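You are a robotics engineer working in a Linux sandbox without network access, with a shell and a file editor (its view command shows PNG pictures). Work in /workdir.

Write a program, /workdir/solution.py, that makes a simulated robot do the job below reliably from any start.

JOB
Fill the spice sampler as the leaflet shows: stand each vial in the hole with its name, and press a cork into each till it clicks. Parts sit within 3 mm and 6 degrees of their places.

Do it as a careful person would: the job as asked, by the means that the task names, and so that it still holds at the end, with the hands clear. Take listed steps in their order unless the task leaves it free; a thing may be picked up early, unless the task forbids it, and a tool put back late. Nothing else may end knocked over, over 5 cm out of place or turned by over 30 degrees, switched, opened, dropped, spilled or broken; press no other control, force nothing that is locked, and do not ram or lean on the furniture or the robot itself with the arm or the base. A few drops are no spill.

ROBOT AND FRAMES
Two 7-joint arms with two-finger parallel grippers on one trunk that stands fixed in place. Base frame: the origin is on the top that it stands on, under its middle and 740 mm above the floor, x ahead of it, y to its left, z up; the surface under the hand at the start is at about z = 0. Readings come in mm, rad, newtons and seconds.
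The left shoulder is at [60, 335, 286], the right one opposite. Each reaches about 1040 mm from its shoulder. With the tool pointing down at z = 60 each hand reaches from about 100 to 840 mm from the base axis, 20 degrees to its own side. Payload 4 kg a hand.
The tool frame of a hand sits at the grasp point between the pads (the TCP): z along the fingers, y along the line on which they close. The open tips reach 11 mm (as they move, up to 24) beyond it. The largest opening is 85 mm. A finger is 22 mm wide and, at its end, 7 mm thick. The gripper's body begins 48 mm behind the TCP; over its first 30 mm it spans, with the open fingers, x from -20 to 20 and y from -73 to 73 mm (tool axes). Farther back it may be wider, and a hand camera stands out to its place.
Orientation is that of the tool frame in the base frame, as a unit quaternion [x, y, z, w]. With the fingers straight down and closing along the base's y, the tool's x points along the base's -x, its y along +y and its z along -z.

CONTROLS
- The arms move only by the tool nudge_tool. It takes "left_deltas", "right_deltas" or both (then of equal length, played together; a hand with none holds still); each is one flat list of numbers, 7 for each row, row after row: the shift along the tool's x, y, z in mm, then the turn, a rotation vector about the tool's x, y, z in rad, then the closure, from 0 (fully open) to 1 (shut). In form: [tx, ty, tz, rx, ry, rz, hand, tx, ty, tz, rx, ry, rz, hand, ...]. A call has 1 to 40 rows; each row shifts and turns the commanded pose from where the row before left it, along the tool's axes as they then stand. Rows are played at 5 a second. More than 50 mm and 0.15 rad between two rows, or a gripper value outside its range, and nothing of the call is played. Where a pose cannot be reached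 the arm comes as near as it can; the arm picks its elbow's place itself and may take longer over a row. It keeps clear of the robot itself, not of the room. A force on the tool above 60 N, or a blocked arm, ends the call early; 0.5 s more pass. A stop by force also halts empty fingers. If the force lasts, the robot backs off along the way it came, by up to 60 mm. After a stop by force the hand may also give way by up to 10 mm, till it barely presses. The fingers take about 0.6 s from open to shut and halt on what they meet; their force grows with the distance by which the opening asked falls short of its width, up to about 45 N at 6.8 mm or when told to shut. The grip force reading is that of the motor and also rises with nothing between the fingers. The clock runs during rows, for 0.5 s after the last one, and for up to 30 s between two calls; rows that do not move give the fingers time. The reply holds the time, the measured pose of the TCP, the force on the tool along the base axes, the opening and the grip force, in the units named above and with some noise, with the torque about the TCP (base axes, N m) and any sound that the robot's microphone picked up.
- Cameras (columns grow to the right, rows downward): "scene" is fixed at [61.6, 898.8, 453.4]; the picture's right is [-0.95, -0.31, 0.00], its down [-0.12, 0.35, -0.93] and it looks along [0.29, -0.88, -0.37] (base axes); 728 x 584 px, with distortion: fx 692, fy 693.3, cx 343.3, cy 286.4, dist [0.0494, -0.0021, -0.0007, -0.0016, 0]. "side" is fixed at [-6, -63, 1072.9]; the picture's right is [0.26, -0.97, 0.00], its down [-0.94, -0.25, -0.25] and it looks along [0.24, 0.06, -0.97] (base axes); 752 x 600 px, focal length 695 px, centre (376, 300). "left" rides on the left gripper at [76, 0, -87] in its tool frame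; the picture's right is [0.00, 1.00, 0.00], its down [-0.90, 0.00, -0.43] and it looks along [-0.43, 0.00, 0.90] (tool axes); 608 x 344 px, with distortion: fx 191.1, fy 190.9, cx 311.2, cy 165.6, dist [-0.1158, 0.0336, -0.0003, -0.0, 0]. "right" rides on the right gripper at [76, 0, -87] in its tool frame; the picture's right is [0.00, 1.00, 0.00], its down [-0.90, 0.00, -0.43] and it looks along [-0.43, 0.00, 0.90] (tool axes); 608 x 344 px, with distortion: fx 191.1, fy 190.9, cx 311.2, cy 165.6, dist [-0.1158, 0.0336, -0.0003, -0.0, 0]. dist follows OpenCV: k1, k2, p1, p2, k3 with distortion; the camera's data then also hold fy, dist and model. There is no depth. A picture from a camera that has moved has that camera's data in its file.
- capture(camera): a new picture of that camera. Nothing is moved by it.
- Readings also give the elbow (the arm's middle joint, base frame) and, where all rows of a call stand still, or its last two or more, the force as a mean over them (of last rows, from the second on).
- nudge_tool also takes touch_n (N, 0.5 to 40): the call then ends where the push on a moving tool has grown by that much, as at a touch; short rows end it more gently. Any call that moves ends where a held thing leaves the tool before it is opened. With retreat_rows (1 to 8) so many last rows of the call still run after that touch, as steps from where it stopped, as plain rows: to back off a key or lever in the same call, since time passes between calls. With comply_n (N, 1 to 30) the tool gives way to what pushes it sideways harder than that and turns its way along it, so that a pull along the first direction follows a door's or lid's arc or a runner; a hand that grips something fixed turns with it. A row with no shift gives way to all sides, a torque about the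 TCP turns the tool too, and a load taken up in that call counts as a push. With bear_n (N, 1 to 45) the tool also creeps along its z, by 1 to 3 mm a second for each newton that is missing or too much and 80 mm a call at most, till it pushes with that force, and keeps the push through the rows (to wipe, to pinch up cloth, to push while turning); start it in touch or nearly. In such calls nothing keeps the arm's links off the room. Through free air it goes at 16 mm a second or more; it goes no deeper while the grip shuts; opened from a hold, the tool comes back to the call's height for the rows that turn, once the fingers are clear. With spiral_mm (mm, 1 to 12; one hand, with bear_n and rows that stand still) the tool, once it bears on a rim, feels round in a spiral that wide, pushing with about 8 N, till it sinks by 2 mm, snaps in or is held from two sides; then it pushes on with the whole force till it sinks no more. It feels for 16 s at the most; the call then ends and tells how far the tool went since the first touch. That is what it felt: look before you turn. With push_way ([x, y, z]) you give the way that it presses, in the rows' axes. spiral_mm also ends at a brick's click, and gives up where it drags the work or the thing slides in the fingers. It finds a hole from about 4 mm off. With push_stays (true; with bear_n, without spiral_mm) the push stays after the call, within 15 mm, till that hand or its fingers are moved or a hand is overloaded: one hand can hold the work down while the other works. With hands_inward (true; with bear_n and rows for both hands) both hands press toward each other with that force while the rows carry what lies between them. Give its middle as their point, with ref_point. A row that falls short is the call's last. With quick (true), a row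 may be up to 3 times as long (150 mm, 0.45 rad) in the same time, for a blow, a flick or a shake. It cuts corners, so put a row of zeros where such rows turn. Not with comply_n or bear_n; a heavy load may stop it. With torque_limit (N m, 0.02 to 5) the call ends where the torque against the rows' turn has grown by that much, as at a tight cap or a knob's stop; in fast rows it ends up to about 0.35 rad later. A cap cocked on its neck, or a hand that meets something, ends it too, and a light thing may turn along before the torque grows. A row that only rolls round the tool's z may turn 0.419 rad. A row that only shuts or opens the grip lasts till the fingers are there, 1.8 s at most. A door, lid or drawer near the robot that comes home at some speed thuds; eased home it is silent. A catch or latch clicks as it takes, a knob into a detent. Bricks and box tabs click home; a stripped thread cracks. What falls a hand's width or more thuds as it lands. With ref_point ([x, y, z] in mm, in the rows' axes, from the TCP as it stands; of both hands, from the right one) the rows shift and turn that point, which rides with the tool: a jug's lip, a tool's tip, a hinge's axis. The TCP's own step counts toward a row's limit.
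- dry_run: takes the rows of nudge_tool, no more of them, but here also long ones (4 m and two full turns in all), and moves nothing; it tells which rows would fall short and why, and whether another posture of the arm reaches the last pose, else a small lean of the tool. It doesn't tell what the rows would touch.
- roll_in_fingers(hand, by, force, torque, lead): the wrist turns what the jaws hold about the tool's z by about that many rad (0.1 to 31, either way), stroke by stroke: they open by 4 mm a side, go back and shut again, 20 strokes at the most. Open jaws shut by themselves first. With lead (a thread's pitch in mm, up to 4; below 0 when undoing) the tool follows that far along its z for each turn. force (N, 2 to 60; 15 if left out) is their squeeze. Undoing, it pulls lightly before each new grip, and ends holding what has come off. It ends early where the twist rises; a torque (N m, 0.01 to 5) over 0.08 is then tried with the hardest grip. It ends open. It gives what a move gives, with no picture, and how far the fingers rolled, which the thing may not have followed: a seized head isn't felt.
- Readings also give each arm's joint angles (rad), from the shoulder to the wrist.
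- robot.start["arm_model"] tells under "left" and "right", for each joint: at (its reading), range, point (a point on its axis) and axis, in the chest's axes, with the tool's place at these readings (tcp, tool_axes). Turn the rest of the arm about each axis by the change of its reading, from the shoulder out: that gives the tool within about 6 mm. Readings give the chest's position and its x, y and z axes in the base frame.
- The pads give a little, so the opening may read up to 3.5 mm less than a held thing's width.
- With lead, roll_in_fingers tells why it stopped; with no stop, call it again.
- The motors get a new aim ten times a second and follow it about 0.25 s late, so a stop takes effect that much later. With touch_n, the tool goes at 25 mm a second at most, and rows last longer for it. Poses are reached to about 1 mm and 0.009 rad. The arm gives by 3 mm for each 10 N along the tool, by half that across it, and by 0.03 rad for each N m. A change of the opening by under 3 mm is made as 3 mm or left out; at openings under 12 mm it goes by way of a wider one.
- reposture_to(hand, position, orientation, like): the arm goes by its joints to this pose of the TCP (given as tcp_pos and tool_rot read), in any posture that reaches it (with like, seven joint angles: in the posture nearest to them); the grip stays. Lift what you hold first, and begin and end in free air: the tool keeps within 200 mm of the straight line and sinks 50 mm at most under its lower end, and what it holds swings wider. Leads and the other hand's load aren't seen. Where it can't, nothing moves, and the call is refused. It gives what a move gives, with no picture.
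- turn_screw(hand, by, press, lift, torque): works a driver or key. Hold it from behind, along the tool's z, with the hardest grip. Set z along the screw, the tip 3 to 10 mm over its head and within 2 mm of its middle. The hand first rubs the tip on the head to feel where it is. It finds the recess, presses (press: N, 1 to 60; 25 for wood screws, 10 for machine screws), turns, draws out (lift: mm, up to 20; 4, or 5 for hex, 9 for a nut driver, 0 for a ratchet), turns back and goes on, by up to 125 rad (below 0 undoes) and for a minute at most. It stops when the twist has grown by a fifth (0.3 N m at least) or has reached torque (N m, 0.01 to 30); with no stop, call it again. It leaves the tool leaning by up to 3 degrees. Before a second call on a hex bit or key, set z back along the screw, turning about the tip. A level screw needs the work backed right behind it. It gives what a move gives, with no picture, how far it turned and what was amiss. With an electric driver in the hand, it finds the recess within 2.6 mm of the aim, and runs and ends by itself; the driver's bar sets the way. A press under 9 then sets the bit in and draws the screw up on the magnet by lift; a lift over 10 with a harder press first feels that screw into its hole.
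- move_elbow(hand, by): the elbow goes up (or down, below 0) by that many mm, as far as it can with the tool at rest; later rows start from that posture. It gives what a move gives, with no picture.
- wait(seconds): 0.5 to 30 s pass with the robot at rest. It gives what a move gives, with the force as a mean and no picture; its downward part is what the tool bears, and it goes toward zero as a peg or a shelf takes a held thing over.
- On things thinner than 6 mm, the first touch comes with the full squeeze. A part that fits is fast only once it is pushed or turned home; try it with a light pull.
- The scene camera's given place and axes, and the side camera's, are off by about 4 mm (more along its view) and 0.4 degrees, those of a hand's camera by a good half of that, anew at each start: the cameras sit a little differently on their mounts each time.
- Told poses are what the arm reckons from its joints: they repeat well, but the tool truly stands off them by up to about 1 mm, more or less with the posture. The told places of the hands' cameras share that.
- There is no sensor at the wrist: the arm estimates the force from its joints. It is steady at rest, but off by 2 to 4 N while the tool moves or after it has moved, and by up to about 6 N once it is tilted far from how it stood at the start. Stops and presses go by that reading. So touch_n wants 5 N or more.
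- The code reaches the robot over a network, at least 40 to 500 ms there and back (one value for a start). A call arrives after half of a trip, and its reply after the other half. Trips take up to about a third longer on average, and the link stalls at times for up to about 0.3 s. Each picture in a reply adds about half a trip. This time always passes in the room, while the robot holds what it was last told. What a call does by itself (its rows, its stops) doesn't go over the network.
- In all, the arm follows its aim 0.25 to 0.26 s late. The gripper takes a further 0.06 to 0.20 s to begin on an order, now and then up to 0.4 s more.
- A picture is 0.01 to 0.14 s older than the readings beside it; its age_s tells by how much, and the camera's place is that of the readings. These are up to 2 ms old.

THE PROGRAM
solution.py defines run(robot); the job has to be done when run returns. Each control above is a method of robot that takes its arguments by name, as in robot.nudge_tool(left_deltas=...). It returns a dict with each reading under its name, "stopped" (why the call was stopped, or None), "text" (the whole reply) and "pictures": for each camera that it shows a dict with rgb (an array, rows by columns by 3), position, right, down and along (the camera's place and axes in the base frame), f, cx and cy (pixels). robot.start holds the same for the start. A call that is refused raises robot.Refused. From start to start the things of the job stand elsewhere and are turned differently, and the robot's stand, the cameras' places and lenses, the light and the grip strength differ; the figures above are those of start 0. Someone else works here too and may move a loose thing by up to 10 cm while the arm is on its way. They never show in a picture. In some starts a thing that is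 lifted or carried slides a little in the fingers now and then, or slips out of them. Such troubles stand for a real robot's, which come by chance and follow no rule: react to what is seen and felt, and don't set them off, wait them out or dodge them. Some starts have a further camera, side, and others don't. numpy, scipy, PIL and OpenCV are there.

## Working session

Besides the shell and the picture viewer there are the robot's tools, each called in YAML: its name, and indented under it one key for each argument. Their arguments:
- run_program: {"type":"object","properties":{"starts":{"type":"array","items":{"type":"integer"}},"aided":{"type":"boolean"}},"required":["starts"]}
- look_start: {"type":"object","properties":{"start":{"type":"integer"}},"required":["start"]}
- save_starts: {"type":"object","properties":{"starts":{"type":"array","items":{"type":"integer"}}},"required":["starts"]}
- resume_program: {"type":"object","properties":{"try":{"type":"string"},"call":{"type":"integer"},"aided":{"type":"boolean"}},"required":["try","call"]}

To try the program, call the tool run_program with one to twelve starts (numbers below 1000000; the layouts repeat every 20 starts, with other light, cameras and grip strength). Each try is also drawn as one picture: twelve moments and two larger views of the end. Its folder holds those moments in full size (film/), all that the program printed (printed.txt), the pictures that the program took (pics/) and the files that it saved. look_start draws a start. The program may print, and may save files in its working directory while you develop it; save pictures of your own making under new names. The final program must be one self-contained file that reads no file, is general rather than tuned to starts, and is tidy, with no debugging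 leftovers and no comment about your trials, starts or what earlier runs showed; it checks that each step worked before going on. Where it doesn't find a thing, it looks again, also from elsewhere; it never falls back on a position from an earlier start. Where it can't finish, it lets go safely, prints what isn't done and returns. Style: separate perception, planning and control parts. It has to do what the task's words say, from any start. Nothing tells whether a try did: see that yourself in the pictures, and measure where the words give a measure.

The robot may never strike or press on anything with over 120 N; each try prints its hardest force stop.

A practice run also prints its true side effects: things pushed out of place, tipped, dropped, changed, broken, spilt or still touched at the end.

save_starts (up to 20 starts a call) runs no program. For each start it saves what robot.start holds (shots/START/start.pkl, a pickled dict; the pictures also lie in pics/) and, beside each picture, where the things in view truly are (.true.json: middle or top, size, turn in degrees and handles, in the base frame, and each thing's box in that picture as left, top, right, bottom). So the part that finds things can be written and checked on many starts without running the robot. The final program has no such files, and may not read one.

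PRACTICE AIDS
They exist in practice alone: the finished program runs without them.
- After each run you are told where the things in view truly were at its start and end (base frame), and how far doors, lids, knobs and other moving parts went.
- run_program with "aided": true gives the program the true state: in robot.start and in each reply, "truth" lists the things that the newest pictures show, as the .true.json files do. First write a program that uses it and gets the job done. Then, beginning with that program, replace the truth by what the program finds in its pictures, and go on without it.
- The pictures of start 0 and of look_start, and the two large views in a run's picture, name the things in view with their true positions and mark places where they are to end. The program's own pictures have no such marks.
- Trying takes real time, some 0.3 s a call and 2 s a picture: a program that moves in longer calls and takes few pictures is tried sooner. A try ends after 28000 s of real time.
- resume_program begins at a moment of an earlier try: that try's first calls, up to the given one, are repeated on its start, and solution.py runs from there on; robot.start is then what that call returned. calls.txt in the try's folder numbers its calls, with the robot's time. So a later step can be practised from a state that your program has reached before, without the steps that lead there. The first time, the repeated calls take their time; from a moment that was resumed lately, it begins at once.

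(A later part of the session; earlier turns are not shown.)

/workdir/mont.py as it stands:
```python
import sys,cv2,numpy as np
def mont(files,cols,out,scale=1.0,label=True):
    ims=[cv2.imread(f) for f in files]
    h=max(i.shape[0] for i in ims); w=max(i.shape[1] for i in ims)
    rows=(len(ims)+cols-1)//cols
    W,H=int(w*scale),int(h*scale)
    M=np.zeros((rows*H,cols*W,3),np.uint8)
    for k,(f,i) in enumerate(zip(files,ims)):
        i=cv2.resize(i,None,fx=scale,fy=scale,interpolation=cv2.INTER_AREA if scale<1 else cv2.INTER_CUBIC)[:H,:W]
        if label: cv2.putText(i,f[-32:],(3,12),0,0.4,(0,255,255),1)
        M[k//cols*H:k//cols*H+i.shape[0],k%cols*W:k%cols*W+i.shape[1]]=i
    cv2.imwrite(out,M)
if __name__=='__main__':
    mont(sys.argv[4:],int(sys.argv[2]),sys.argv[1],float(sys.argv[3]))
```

View /workdir/v/a.png

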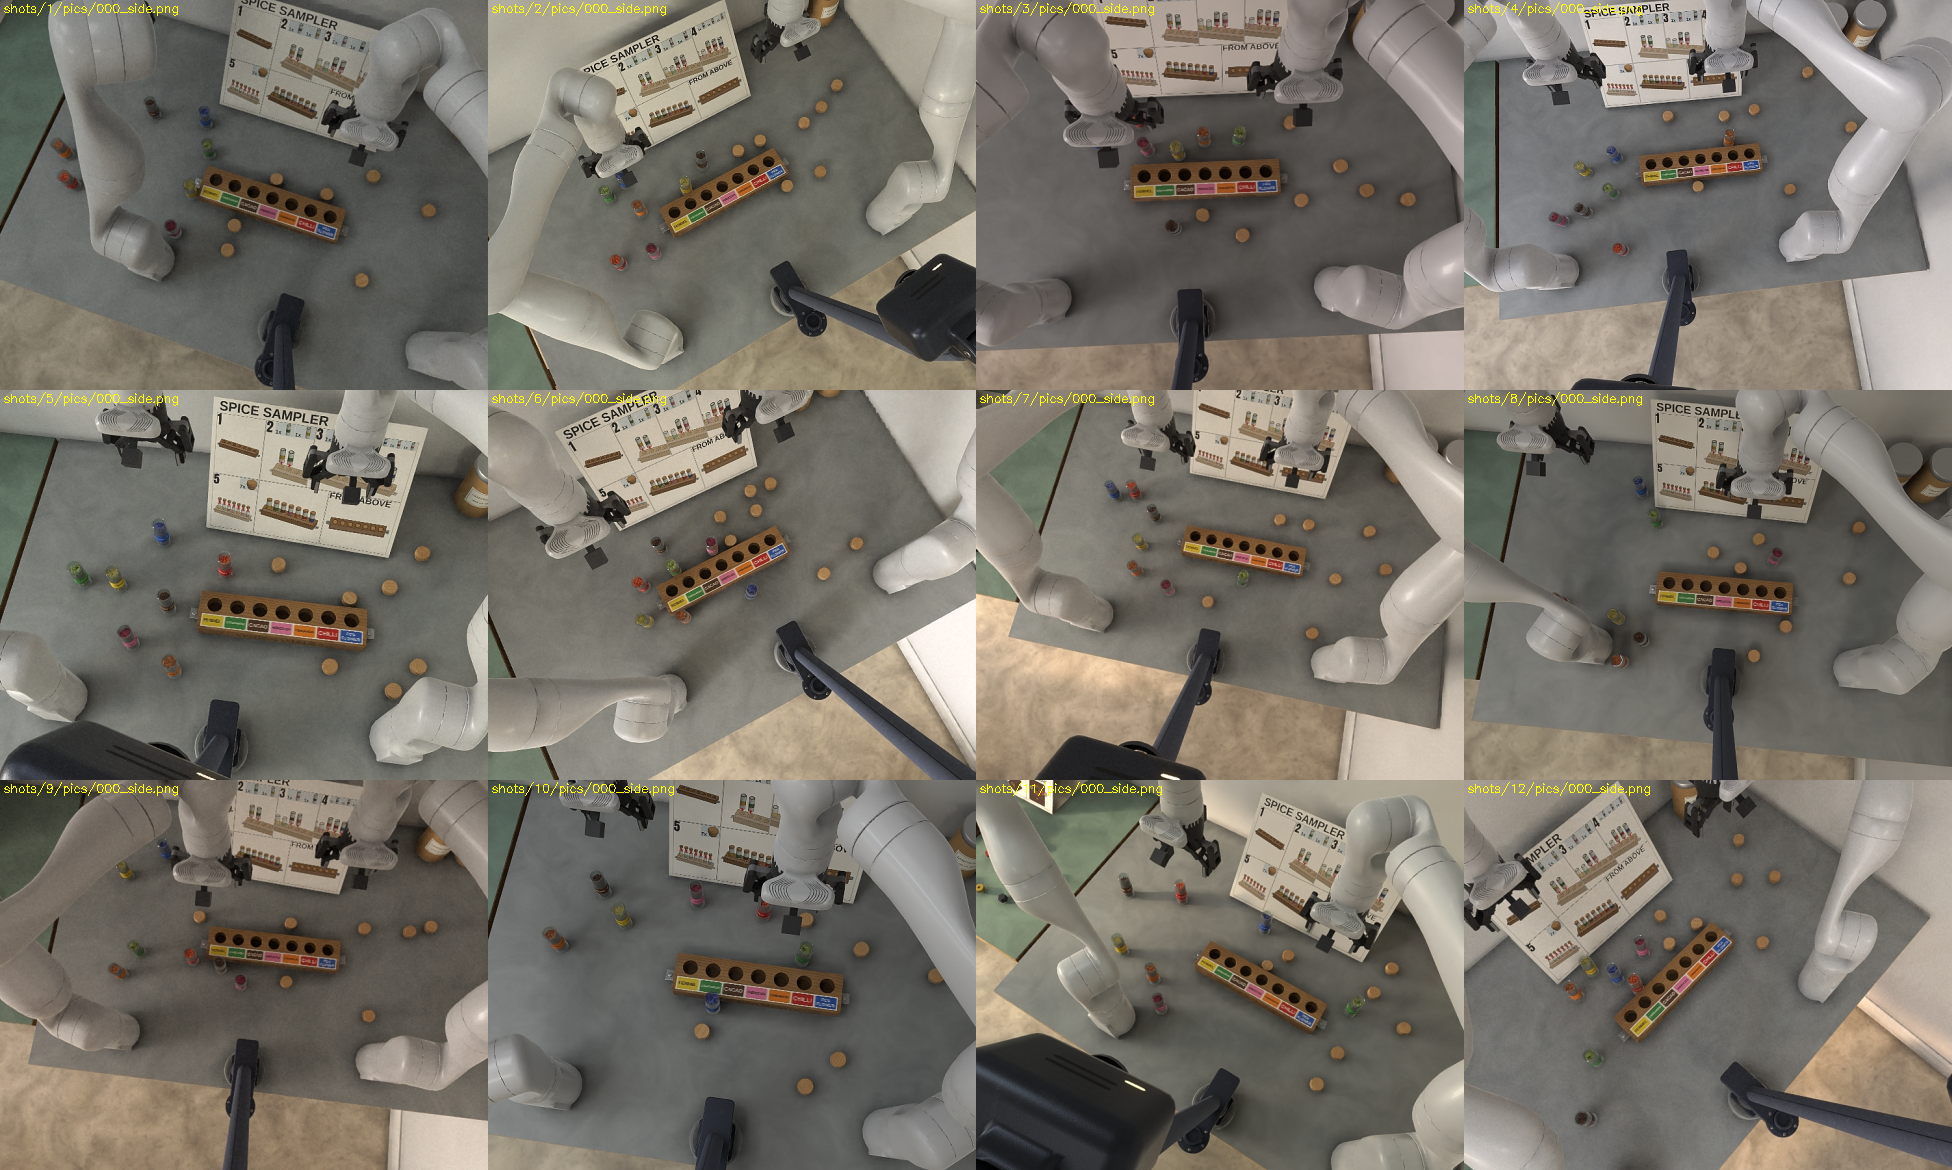

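View /workdir/v/b.png

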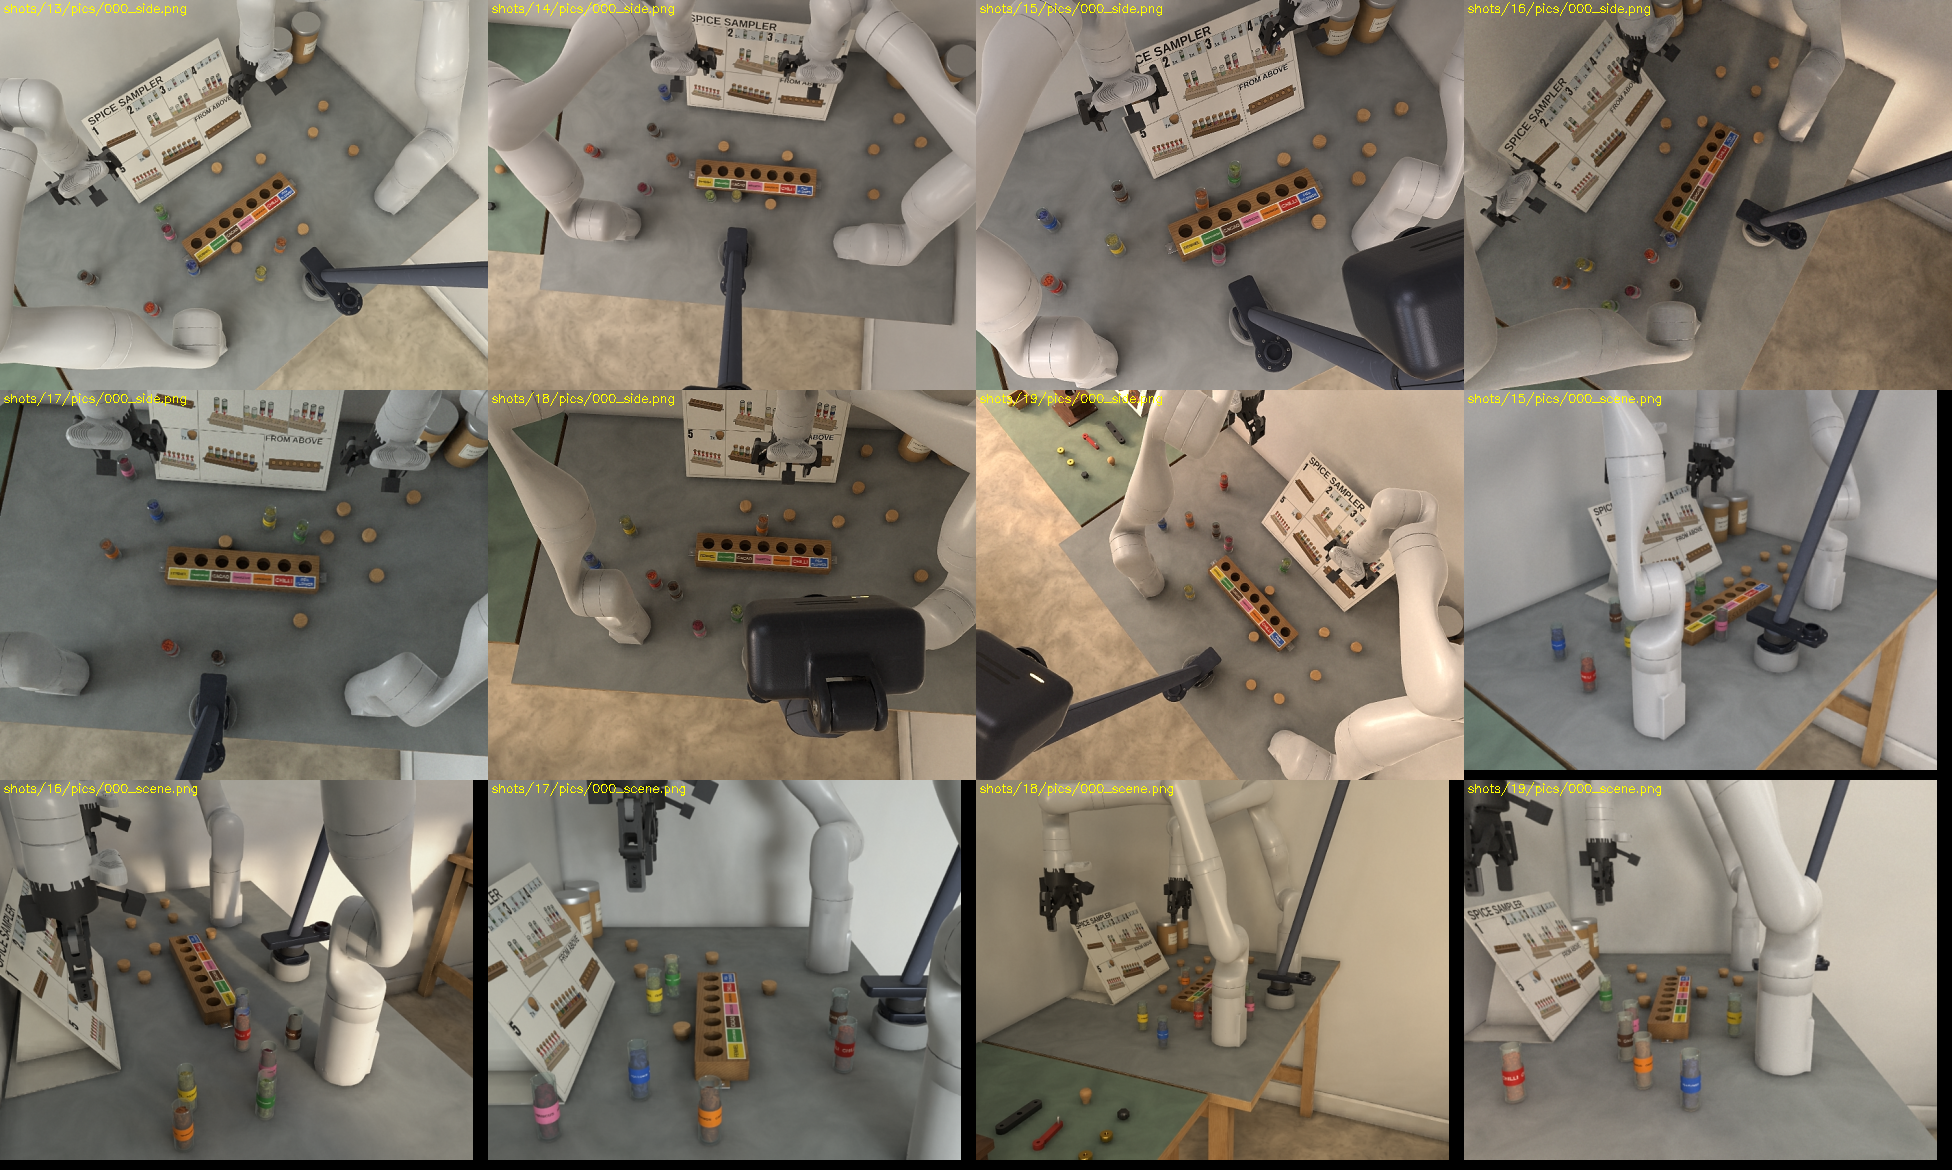

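```bash
cd /workdir; cat > exlib.py <<'E'
import numpy as np, pickle, time
from scipy.spatial.transform import Rotation as Rot
np.set_printoptions(precision=2,suppress=True,linewidth=160)
def down(yaw=0.0, pitch=0.0):
    return Rot.from_euler('z',yaw).as_matrix()@np.diag([-1.,1,-1])@Rot.from_euler('y',pitch).as_matrix()
class R:
    def __init__(s,robot):
        s.r=robot; s.last=robot.start; s.g={'left':0.,'right':0.}; s.n=0
    def pose(s,h): return np.array(s.last[h+'_tcp_pos']),Rot.from_quat(s.last[h+'_tool_rot']).as_matrix()
    def rows(s,h,way,g=None,step=45,rstep=0.14):
        p,Rm=s.pose(h); out=[]
        if g is not None: s.g[h]=g
        for q,Q in way:
            q=np.array(q,float); Q=Rm if Q is None else Q
            rv=Rot.from_matrix(Rm.T@Q).as_rotvec()
            n=max(1,int(np.ceil(max(np.linalg.norm(q-p)/step,np.linalg.norm(rv)/rstep))))
            d=(q-p)/n
            for i in range(n):
                out.append([*(Rm.T@d),*(rv/n),s.g[h]]); Rm=Rm@Rot.from_rotvec(rv/n).as_matrix()
            p=q
        return out
    def play(s,h,rows,**k):
        for i in range(0,len(rows),40):
            t=time.time()
            s.last=s.r.nudge_tool(**{h+'_deltas':[float(x) for r in rows[i:i+40] for x in r]},**k)
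            s.show(h,time.time()-t)
        return s.last
    def show(s,h,t=0):
        L=s.last
        print(f"t={L['time_s']} real {t:.1f} {h} pos {L[h+'_tcp_pos']} rot {L[h+'_tool_rot']} F {L[h+'_contact_force']} T {L[h+'_wrist_torque']} w {L[h+'_width']} g {L[h+'_grip_force']} q {L[h+'_joint angles']} stop {L['stopped']} pics {list(L.get('pictures',{}))}")
        extra=[l for l in L['text'].split('\n') if not l.startswith(('left_','right_','chest','time_s'))]
        if extra: print('     |',extra)
    def go(s,h,p,Q=None,g=None,step=45,**k): return s.play(h,s.rows(h,[(p,Q)],g,step),**k)
    def grip(s,h,g):
        s.g[h]=g; return s.play(h,[[0,0,0,0,0,0,g]])
    def cap(s,c):
        t=time.time(); r=s.r.capture(camera=c); print('cap',c,list(r['pictures']),'real %.1f'%(time.time()-t)); return r
E
cat exlib.py > solution.py; cat >> solution.py <<'E'
def run(robot):
    r=R(robot)
    print(robot.start.keys()); print(robot.start.get('truth'))
    print([m for m in dir(robot) if not m.startswith('_')])
    r.go('right',[400,-300,320],down(0))
    print(r.last['text']); print(r.last.keys())
    r.go('left',[400,75,230],down(0,-0.5)); r.cap('left')
    r.go('left',[480,75,280],down(0,-0.5)); r.cap('left')
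    r.go('left',[340,85,200],down(0)); r.cap('left')
    r.go('left',[340,85,130],down(0)); x=r.cap('left'); print(x.keys()); print(x['text']); print(x.get('truth'))
    r.go('left',[242,404,200],down(0)); r.cap('left')
    r.go('left',[242,404,130],down(0)); r.cap('left')
    r.go('left',[242,404,75],down(0),g=0.3); r.cap('left')
    r.grip('left',1); r.cap('left');r.cap('scene')
    r.go('left',[242,404,200],down(0)); r.cap('left')
    r.go('right',[432,-248,120],down(0)); r.cap('right')
    r.go('right',[432,-248,60],down(0),g=0.3); r.cap('right')
    r.go('right',[432,-248,28],down(0)); r.cap('right')
    r.grip('right',1); r.cap('right')
    r.go('right',[432,-248,150],down(0)); r.cap('right')
    r.go('right',[350,-100,300],down(0)); r.cap('scene')
E
```

```text
(no output)
```

run_program:
  starts: [0]
  aided: true

```text
start 0: the program ran to its end; ended at 37 s after 32 calls; force stops 0; side effects: vial cork1 is still touched; picture: runs/002_start0/film.png
truly, at the start (base frame, mm): fennel vial middle [419.0, 153.0, 44.0], turned -19.0 degrees; cardamom vial middle [242.0, 404.0, 44.0], turned 4.0 degrees; cacao vial middle [515.0, 432.0, 44.0], turned -49.0 degrees; hibiscus vial middle [432.0, 74.0, 44.0], turned 126.0 degrees; cinnamon vial middle [265.0, 106.0, 44.0], turned -144.0 degrees; chilli vial middle [471.0, 340.0, 44.0], turned 154.0 degrees; pea flower vial middle [394.0, 221.0, 44.0], turned -98.0 degrees; vial cork middle [432.0, -248.0, 13.0], turned -80.0 degrees; vial cork middle [575.0, -196.0, 13.0], turned -153.0 degrees; vial cork middle [214.0, -205.0, 13.0], turned 141.0 degrees; vial cork middle [465.0, -358.0, 13.0], turned -173.0 degrees; vial cork middle [393.0, -31.0, 13.0], turned 167.0 degrees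; vial cork middle [391.0, -348.0, 13.0], turned 58.0 degrees; vial cork middle [212.0, -369.0, 13.0], turned 49.0 degrees; leaflet middle [635.0, 75.0, 133.0], turned -86.0 degrees; lemongrass canister middle [682.0, -360.0, 72.0], turned -95.0 degrees
truly, at the end (base frame, mm): fennel vial middle [419.0, 153.0, 44.0], turned -19.0 degrees; cardamom vial middle [242.0, 404.0, 44.0], turned 4.0 degrees; cacao vial middle [515.0, 432.0, 44.0], turned -49.0 degrees; hibiscus vial middle [432.0, 74.0, 44.0], turned 126.0 degrees; cinnamon vial middle [265.0, 106.0, 44.0], turned -144.0 degrees; chilli vial middle [471.0, 340.0, 44.0], turned 154.0 degrees; pea flower vial middle [394.0, 221.0, 44.0], turned -98.0 degrees; vial cork middle [350.0, -100.0, 285.0], turned -80.0 degrees; vial cork middle [575.0, -196.0, 13.0], turned -153.0 degrees; vial cork middle [214.0, -205.0, 13.0], turned 141.0 degrees; vial cork middle [465.0, -358.0, 13.0], turned -173.0 degrees; vial cork middle [393.0, -31.0, 13.0], turned 167.0 degrees; vial cork middle [391.0, -348.0, 13.0], turned 58.0 degrees; vial cork middle [212.0, -369.0, 13.0], turned 49.0 degrees; leaflet middle [635.0, 75.0, 133.0], turned -86.0 degrees; crank grip middle [287.0, 810.0, 17.0], turned -90.0 degrees
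 0.5
t=20.2 real 0.9 left pos [243.4, 405.1, 131.3] rot [0.002, 1.0, 0.004, -0.003] F [1.6, 0.5, 1.2] T [-0.1, 0.16, 0.04] w 0.0 g 32.2 q [1.457, -0.328, 1.634, 2.531, 0.56, 0.672, 2.868] stop None pics []
     | ["left joints allow a turn about the tool's z of: [1.222, -6.283]"]
cap left ['left'] real 0.7
cap scene ['scene'] real 0.9
t=22.6 real 1.2 left pos [242.5, 403.8, 199.7] rot [-0.003, 1.0, 0.0, 0.0] F [-0.1, 0.1, -0.9] T [0.11, -0.06, -0.1] w 0.0 g 31.9 q [1.077, -0.442, 1.073, 2.381, 0.454, 1.031, 2.843] stop None pics []
     | ["left joints allow a turn about the tool's z of: [1.047, -6.283]"]
cap left ['left'] real 0.7
t=25.6 real 2.1 right pos [432.6, -249.6, 120.1] rot [0.0, 1.0, -0.003, 0.002] F [1.5, 0.8, -0.2] T [-0.11, 0.16, -0.18] w 85.1 g 0.0 q [-0.218, 0.511, -0.595, 1.984, 0.417, 0.764, 2.517] stop None pics []
     | ["right joints allow a turn about the tool's z of: [6.283, -1.222]"]
cap right ['right'] real 0.7
t=27.2 real 1.0 right pos [431.3, -247.8, 59.5] rot [0.0, 1.0, 0.002, -0.001] F [-0.1, 0.7, 0.6] T [-0.12, 0.01, -0.03] w 60.1 g 0.1 q [-0.147, 0.63, -0.504, 2.046, 0.527, 0.593, 2.421] stop None pics []
     | ["right joints allow a turn about the tool's z of: [6.283, -1.222]"]
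cap right ['right'] real 0.9
t=28.7 real 0.8 right pos [432.4, -248.0, 28.3] rot [0.0, 1.0, 0.002, -0.002] F [0.2, -0.9, -0.7] T [0.15, -0.04, -0.17] w 60.1 g 0.0 q [-0.103, 0.696, -0.442, 2.059, 0.588, 0.51, 2.368] stop None pics []
     | ["right joints allow a turn about the tool's z of: [6.283, -1.222]"]
cap right ['right'] real 0.6
t=31.1 real 1.7 right pos [432.3, -247.9, 28.3] rot [0.0, 1.0, -0.001, 0.0] F [0.6, -0.2, -0.1] T [0.15, 0.0, -0.15] w 31.4 g 44.4 q [-0.093, 0.695, -0.435, 2.063, 0.592, 0.508, 2.36] stop None pics []
     | ["right joints allow a turn about the tool's z of: [6.283, -1.222]"]
cap right ['right'] real 0.6
t=33.7 real 2.8 right pos [432.0, -248.3, 149.7] rot [0.0, 1.0, -0.001, 0.0] F [0.4, 0.0, 0.3] T [0.08, -0.12, -0.23] w 31.4 g 44.9 q [-0.257, 0.461, -0.642, 1.944, 0.363, 0.853, 2.564] stop None pics []
     | ["right joints allow a turn about the tool's z of: [6.283, -1.396]"]
cap right ['right'] real 1.0
t=36.3 real 2.7 right pos [349.9, -99.5, 300.6] rot [-0.001, 1.0, -0.001, -0.001] F [0.5, 0.1, -0.2] T [-0.06, -0.14, -0.18] w 31.4 g 44.4 q [0.028, 0.25, -0.806, 1.676, 0.187, 1.297, 2.274] stop None pics []
     | ["right joints allow a turn about the tool's z of: [5.585, -1.745]"]
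cap scene ['scene'] real 1.1
```

```bash
cd /workdir; ls runs runs/002_start0 runs/002_start0/pics; cut -c1-420 runs/002_start0/printed.txt | head -70; head -20 runs/002_start0/calls.txt | cut -c1-200
```

```text
runs:
002_start0

runs/002_start0:
calls.txt
film
film.png
pics
printed.txt
solution.py

runs/002_start0/pics:
000_left.json
000_left.png
000_right.json
000_right.png
000_scene.json
000_scene.png
000_side.json
000_side.png
003_left.json
003_left.png
006_left.json
006_left.png
008_left.json
008_left.png
010_left.json
010_left.png
013_left.json
013_left.png
015_left.json
015_left.png
017_left.json
017_left.png
020_left.json
020_left.png
021_scene.json
021_scene.png
023_left.json
023_left.png
025_right.json
025_right.png
028_right.json
028_right.png
030_right.json
030_right.png
032_right.json
032_right.png
035_right.json
035_right.png
037_scene.json
037_scene.png
dict_keys(['stopped', 'text', 'time_s', 'left_tcp_pos', 'left_tool_rot', 'left_contact_force', 'left_wrist_torque', 'left_width', 'left_grip_force', 'left_joint angles', 'left_elbow', 'right_tcp_pos', 'right_tool_rot', 'right_contact_force', 'right_wrist_torque', 'right_width', 'right_grip_force', 'right_joint angles', 'right_elbow', 'chest position', 'chest axes', 'truth', 'pictures', 'arm_model'])
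[{'name': 'fennel vial', 'centre': [419.0, 153.0, 44.0], 'size': [30.0, 30.0, 88.0], 'yaw': -19.0, 'tilt': 0, 'foot_top_z': [0.0, 88.0]}, {'name': 'cardamom vial', 'centre': [242.0, 404.0, 44.0], 'size': [30.0, 30.0, 88.0], 'yaw': 4.0, 'tilt': 0, 'foot_top_z': [0.0, 88.0]}, {'name': 'cacao vial', 'centre': [515.0, 432.0, 44.0], 'size': [30.0, 30.0, 88.0], 'yaw': -49.0, 'tilt': 0, 'foot_top_z': [0.0, 88.0]}, {'name': 
['Refused', 'start']
t=2.1 real 1.2 right pos [400.4, -299.1, 320.7] rot [-0.001, 1.0, 0.001, -0.001] F [-0.4, 0.9, -1.2] T [-0.21, -0.15, -0.08] w 85.1 g 0.0 q [-0.541, 0.136, -0.714, 1.705, 0.089, 1.335, 2.955] stop None pics []
     | ["right joints allow a turn about the tool's z of: [6.109, -1.222]"]
time_s: 2.1
left_tcp_pos: [428.2, 166.4, 321.8]
left_tool_rot: [0.0, 1.0, 0.0, -0.001]
left_contact_force: [0.3, 0.1, -0.4]
left_wrist_torque: [0.04, 0.08, 0.03]
left_width: 85.1
left_grip_force: 0.0
left_joint angles: [-0.024, 0.281, -0.586, 1.531, 0.155, 1.379, 2.567]
left_elbow: [173.1, 338.9, 690.9]
right_tcp_pos: [400.4, -299.1, 320.7]
right_tool_rot: [-0.001, 1.0, 0.001, -0.001]
right_contact_force: [-0.4, 0.9, -1.2]
right_wrist_torque: [-0.21, -0.15, -0.08]
right_width: 85.1
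right_grip_force: 0.0
right_joint angles: [-0.541, 0.136, -0.714, 1.705, 0.089, 1.335, 2.955]
right_elbow: [101.8, -363.0, 703.2]
right joints allow a turn about the tool's z of: [6.109, -1.222]
chest position: [0.1, 0.0, 286.0]
chest axes: [[1.0, 0.0, 0.0], [0.0, 1.0, 0.0], [0.0, 0.0, 1.0]]
dict_keys(['stopped', 'text', 'time_s', 'left_tcp_pos', 'left_tool_rot', 'left_contact_force', 'left_wrist_torque', 'left_width', 'left_grip_force', 'left_joint angles', 'left_elbow', 'right_tcp_pos', 'right_tool_rot', 'right_contact_force', 'right_wrist_torque', 'right_width', 'right_grip_force', 'right_joint angles', 'right_elbow', "right joints allow a turn about the tool's z of", 'chest position', 'chest axes', '
t=4.0 real 1.0 left pos [400.0, 74.9, 229.6] rot [0.002, 0.969, 0.001, 0.247] F [0.7, -0.5, 1.4] T [0.28, 0.23, 0.15] w 85.1 g 0.0 q [0.618, 0.201, -0.358, 2.063, 0.75, 0.733, 1.655] stop None pics []
     | ["left joints allow a turn about the tool's z of: [1.571, -4.887]"]
cap left ['left'] real 0.7
t=5.9 real 0.9 left pos [480.6, 75.7, 280.0] rot [-0.002, 0.969, 0.001, 0.246] F [1.1, 1.5, 3.3] T [-0.05, 0.21, -0.17] w 85.1 g 0.0 q [0.464, 0.25, -0.354, 1.81, 0.609, 0.827, 1.986] stop None pics []
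     | ["left joints allow a turn about the tool's z of: [1.222, -6.283]"]
cap left ['left'] real 0.9
t=7.9 real 1.2 left pos [339.2, 83.9, 200.3] rot [0.002, 1.0, -0.003, 0.002] F [-0.3, 1.8, 1.9] T [-0.06, 0.01, 0.08] w 85.1 g 0.0 q [0.328, 0.316, -0.497, 1.901, 0.182, 0.96, 2.236] stop None pics []
     | ["left joints allow a turn about the tool's z of: [1.92, -6.283]"]
cap left ['left'] real 0.6
t=9.8 real 1.0 left pos [340.3, 85.6, 129.8] rot [0.001, 1.0, 0.001, 0.0] F [0.6, 0.3, 1.3] T [0.1, 0.02, 0.11] w 85.1 g 0.0 q [0.396, 0.438, -0.424, 2.004, 0.26, 0.752, 2.166] stop None pics []
     | ["left joints allow a turn about the tool's z of: [1.92, -6.283]"]
cap left ['left'] real 0.6
dict_keys(['stopped', 'text', 'taken', 'truth', 'pictures'])
taken
[{'name': 'fennel vial', 'centre': [419.0, 153.0, 44.0], 'size': [30.0, 30.0, 88.0], 'yaw': -19.0, 'tilt': 0, 'foot_top_z': [0.0, 88.0]}, {'name': 'cardamom vial', 'centre': [242.0, 404.0, 44.0], 'size': [30.0, 30.0, 88.0], 'yaw': 4.0, 'tilt': 0, 'foot_top_z': [0.0, 88.0]}, {'name': 'cacao vial', 'centre': [515.0, 432.0, 44.0], 'size': [30.0, 30.0, 88.0], 'yaw': -49.0, 'tilt': 0, 'foot_top_z': [0.0, 88.0]}, {'name': 
t=14.2 real 2.6 left pos [240.4, 403.8, 200.2] rot [-0.002, 1.0, -0.003, 0.001] F [-0.9, -0.7, 0.8] T [0.16, -0.28, -0.06] w 85.1 g 0.1 q [0.848, -0.325, 0.986, 2.382, 0.323, 0.965, 3.063] stop None pics []
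     | ["left joints allow a turn about the tool's z of: [1.047, -6.283]"]
cap left ['left'] real 0.9
t=16.4 real 1.0 left pos [243.4, 405.0, 131.2] rot [-0.002, 1.0, 0.004, -0.003] F [2.0, 0.7, 0.9] T [-0.13, 0.2, 0.15] w 85.1 g 0.1 q [1.457, -0.326, 1.635, 2.531, 0.557, 0.672, 2.864] stop None pics []
     | ["left joints allow a turn about the tool's z of: [0.0, 0.0]"]
cap left ['left'] real 0.5
t=18.4 real 0.8 left pos [243.4, 405.1, 131.3] rot [0.002, 1.0, 0.004, -0.003] F [1.6, 0.5, 1.1] T [-0.11, 0.15, 0.04] w 59.1 g 0.0 q [1.456, -0.328, 1.632, 2.531, 0.559, 0.674, 2.868] stop None pics []
     | ['left hand out of reach, approached as far as the arm can: row 1 (row 1: joint 4 at its end (1 is at the shoulder); short by 29.0 mm and 0.0 rad)', "left joints allow a turn about the tool's z of: [1.222, -6.283]"]
cap left ['left'] real 0.5
t=20.2 real 0.9 left pos [243.4, 405.1, 131.3] rot [0.002, 1.0, 0.004, -0.003] F [1.6, 0.5, 1.2] T [-0.1, 0.16, 0.04] w 0.0 g 32.2 q [1.457, -0.328, 1.634, 2.531, 0.56, 0.672, 2.868] stop None pics []
     | ["left joints allow a turn about the tool's z of: [1.222, -6.283]"]
cap left ['left'] real 0.7
cap scene ['scene'] real 0.9
t=22.6 real 1.2 left pos [242.5, 403.8, 199.7] rot [-0.003, 1.0, 0.0, 0.0] F [-0.1, 0.1, -0.9] T [0.11, -0.06, -0.1] w 0.0 g 31.9 q [1.077, -0.442, 1.073, 2.381, 0.454, 1.031, 2.843] stop None pics []
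     | ["left joints allow a turn about the tool's z of: [1.047, -6.283]"]
cap left ['left'] real 0.7
t=25.6 real 2.1 right pos [432.6, -249.6, 120.1] rot [0.0, 1.0, -0.003, 0.002] F [1.5, 0.8, -0.2] T [-0.11, 0.16, -0.18] w 85.1 g 0.0 q [-0.218, 0.511, -0.595, 1.984, 0.417, 0.764, 2.517] stop None pics []
     | ["right joints allow a turn about the tool's z of: [6.283, -1.222]"]
cap right ['right'] real 0.7
t=27.2 real 1.0 right pos [431.3, -247.8, 59.5] rot [0.0, 1.0, 0.002, -0.001] F [-0.1, 0.7, 0.6] T [-0.12, 0.01, -0.03] w 60.1 g 0.1 q [-0.147, 0.63, -0.504, 2.046, 0.527, 0.593, 2.421] stop None pics []
     | ["right joints allow a turn about the tool's z of: [6.283, -1.222]"]
cap right ['right'] real 0.9
t=28.7 real 0.8 right pos [432.4, -248.0, 28.3] rot [0.0, 1.0, 0.002, -0.002] F [0.2, -0.9, -0.7] T [0.15, -0.04, -0.17] w 60.1 g 0.0 q [-0.103, 0.696, -0.442, 2.059, 0.588, 0.51, 2.368] stop None pics []
     | ["right joints allow a turn about the tool's z of: [6.283, -1.222]"]
cap right ['right'] real 0.6
t=31.1 real 1.7 right pos [432.3, -247.9, 28.3] rot [0.0, 1.0, -0.001, 0.0] F [0.6, -0.2, -0.1] T [0.15, 0.0, -0.15] w 31.4 g 44.4 q [-0.093, 0.695, -0.435, 2.063, 0.592, 0.508, 2.36] stop None pics []
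     | ["right joints allow a turn about the tool's z of: [6.283, -1.222]"]
cap right ['right'] real 0.6
t=33.7 real 2.8 right pos [432.0, -248.3, 149.7] rot [0.0, 1.0, -0.001, 0.0] F [0.4, 0.0, 0.3] T [0.08, -0.12, -0.23] w 31.4 g 44.9 q [-0.257, 0.461, -0.642, 1.944, 0.363, 0.853, 2.564] stop None pics []
1 2.1 s nudge_tool
2 4.0 s nudge_tool
3 4.3 s capture
4 5.9 s nudge_tool
5 6.2 s capture
6 7.9 s nudge_tool
7 8.2 s capture
8 9.8 s nudge_tool
9 10.1 s capture
10 14.2 s nudge_tool
11 14.5 s capture
12 16.4 s nudge_tool
13 16.7 s capture
14 18.4 s nudge_tool
15 18.7 s capture
16 20.2 s nudge_tool
17 20.6 s capture
18 21.0 s capture
19 22.6 s nudge_tool
20 22.9 s capture
```

View /workdir/runs/002_start0/film.png

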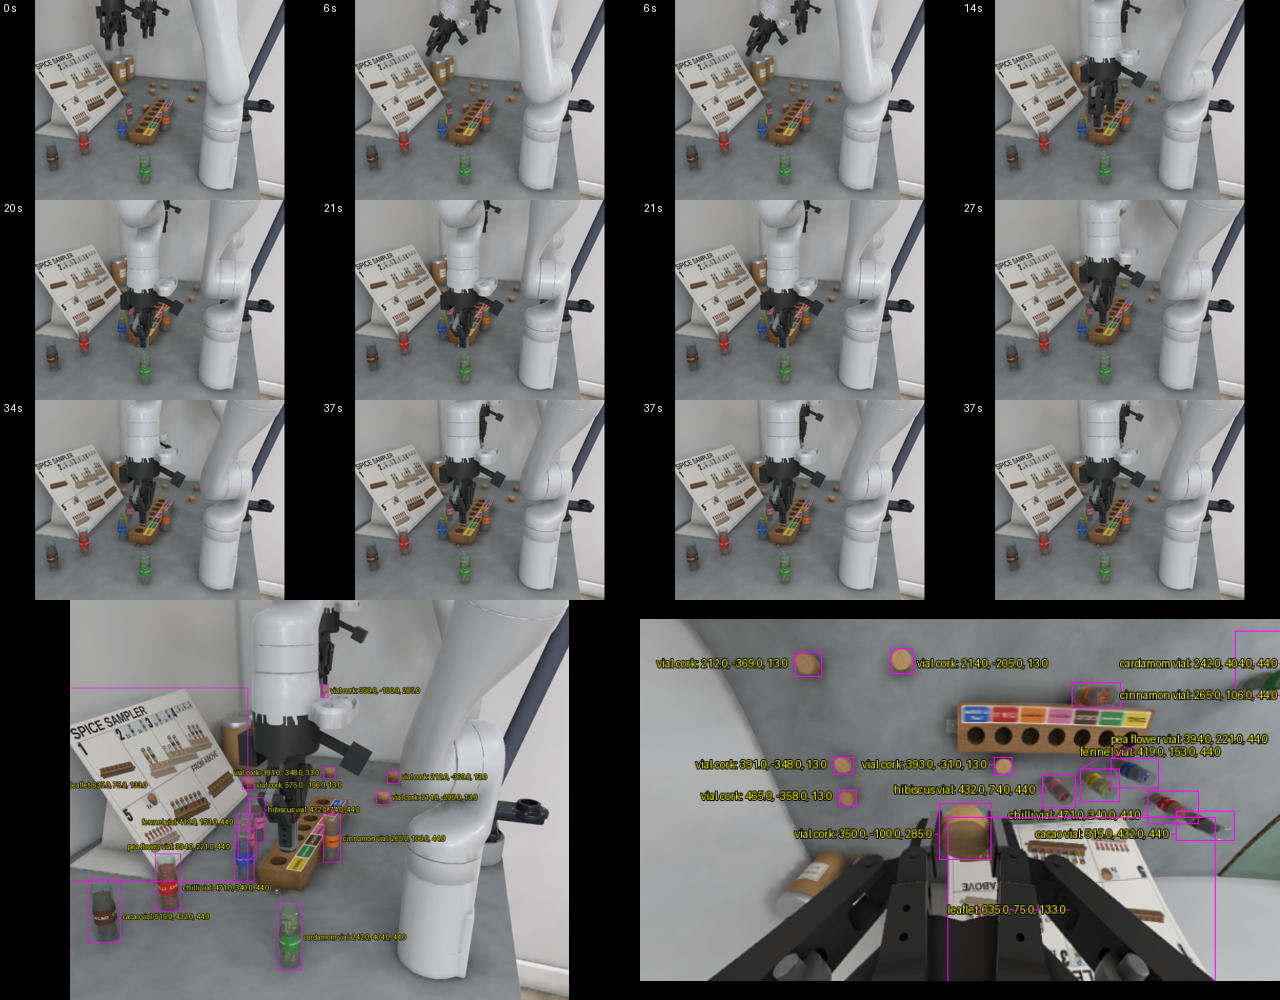

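```bash
cd /workdir; P=runs/002_start0/pics; python3 - <<'E'
import cv2,numpy as np
P='runs/002_start0/pics/'
a=[cv2.resize(cv2.rotate(cv2.imread(P+f),cv2.ROTATE_180),None,fx=2.5,fy=2.5,interpolation=cv2.INTER_CUBIC) for f in('003_left.png','006_left.png')]
cv2.imwrite('v/a.png',np.vstack(a))
E
python3 mont.py v/b.png 2 1.5 $P/{008,010,013,015}_left.png $P/{025,028,030,035}_right.png
```

```text
(no output)
```

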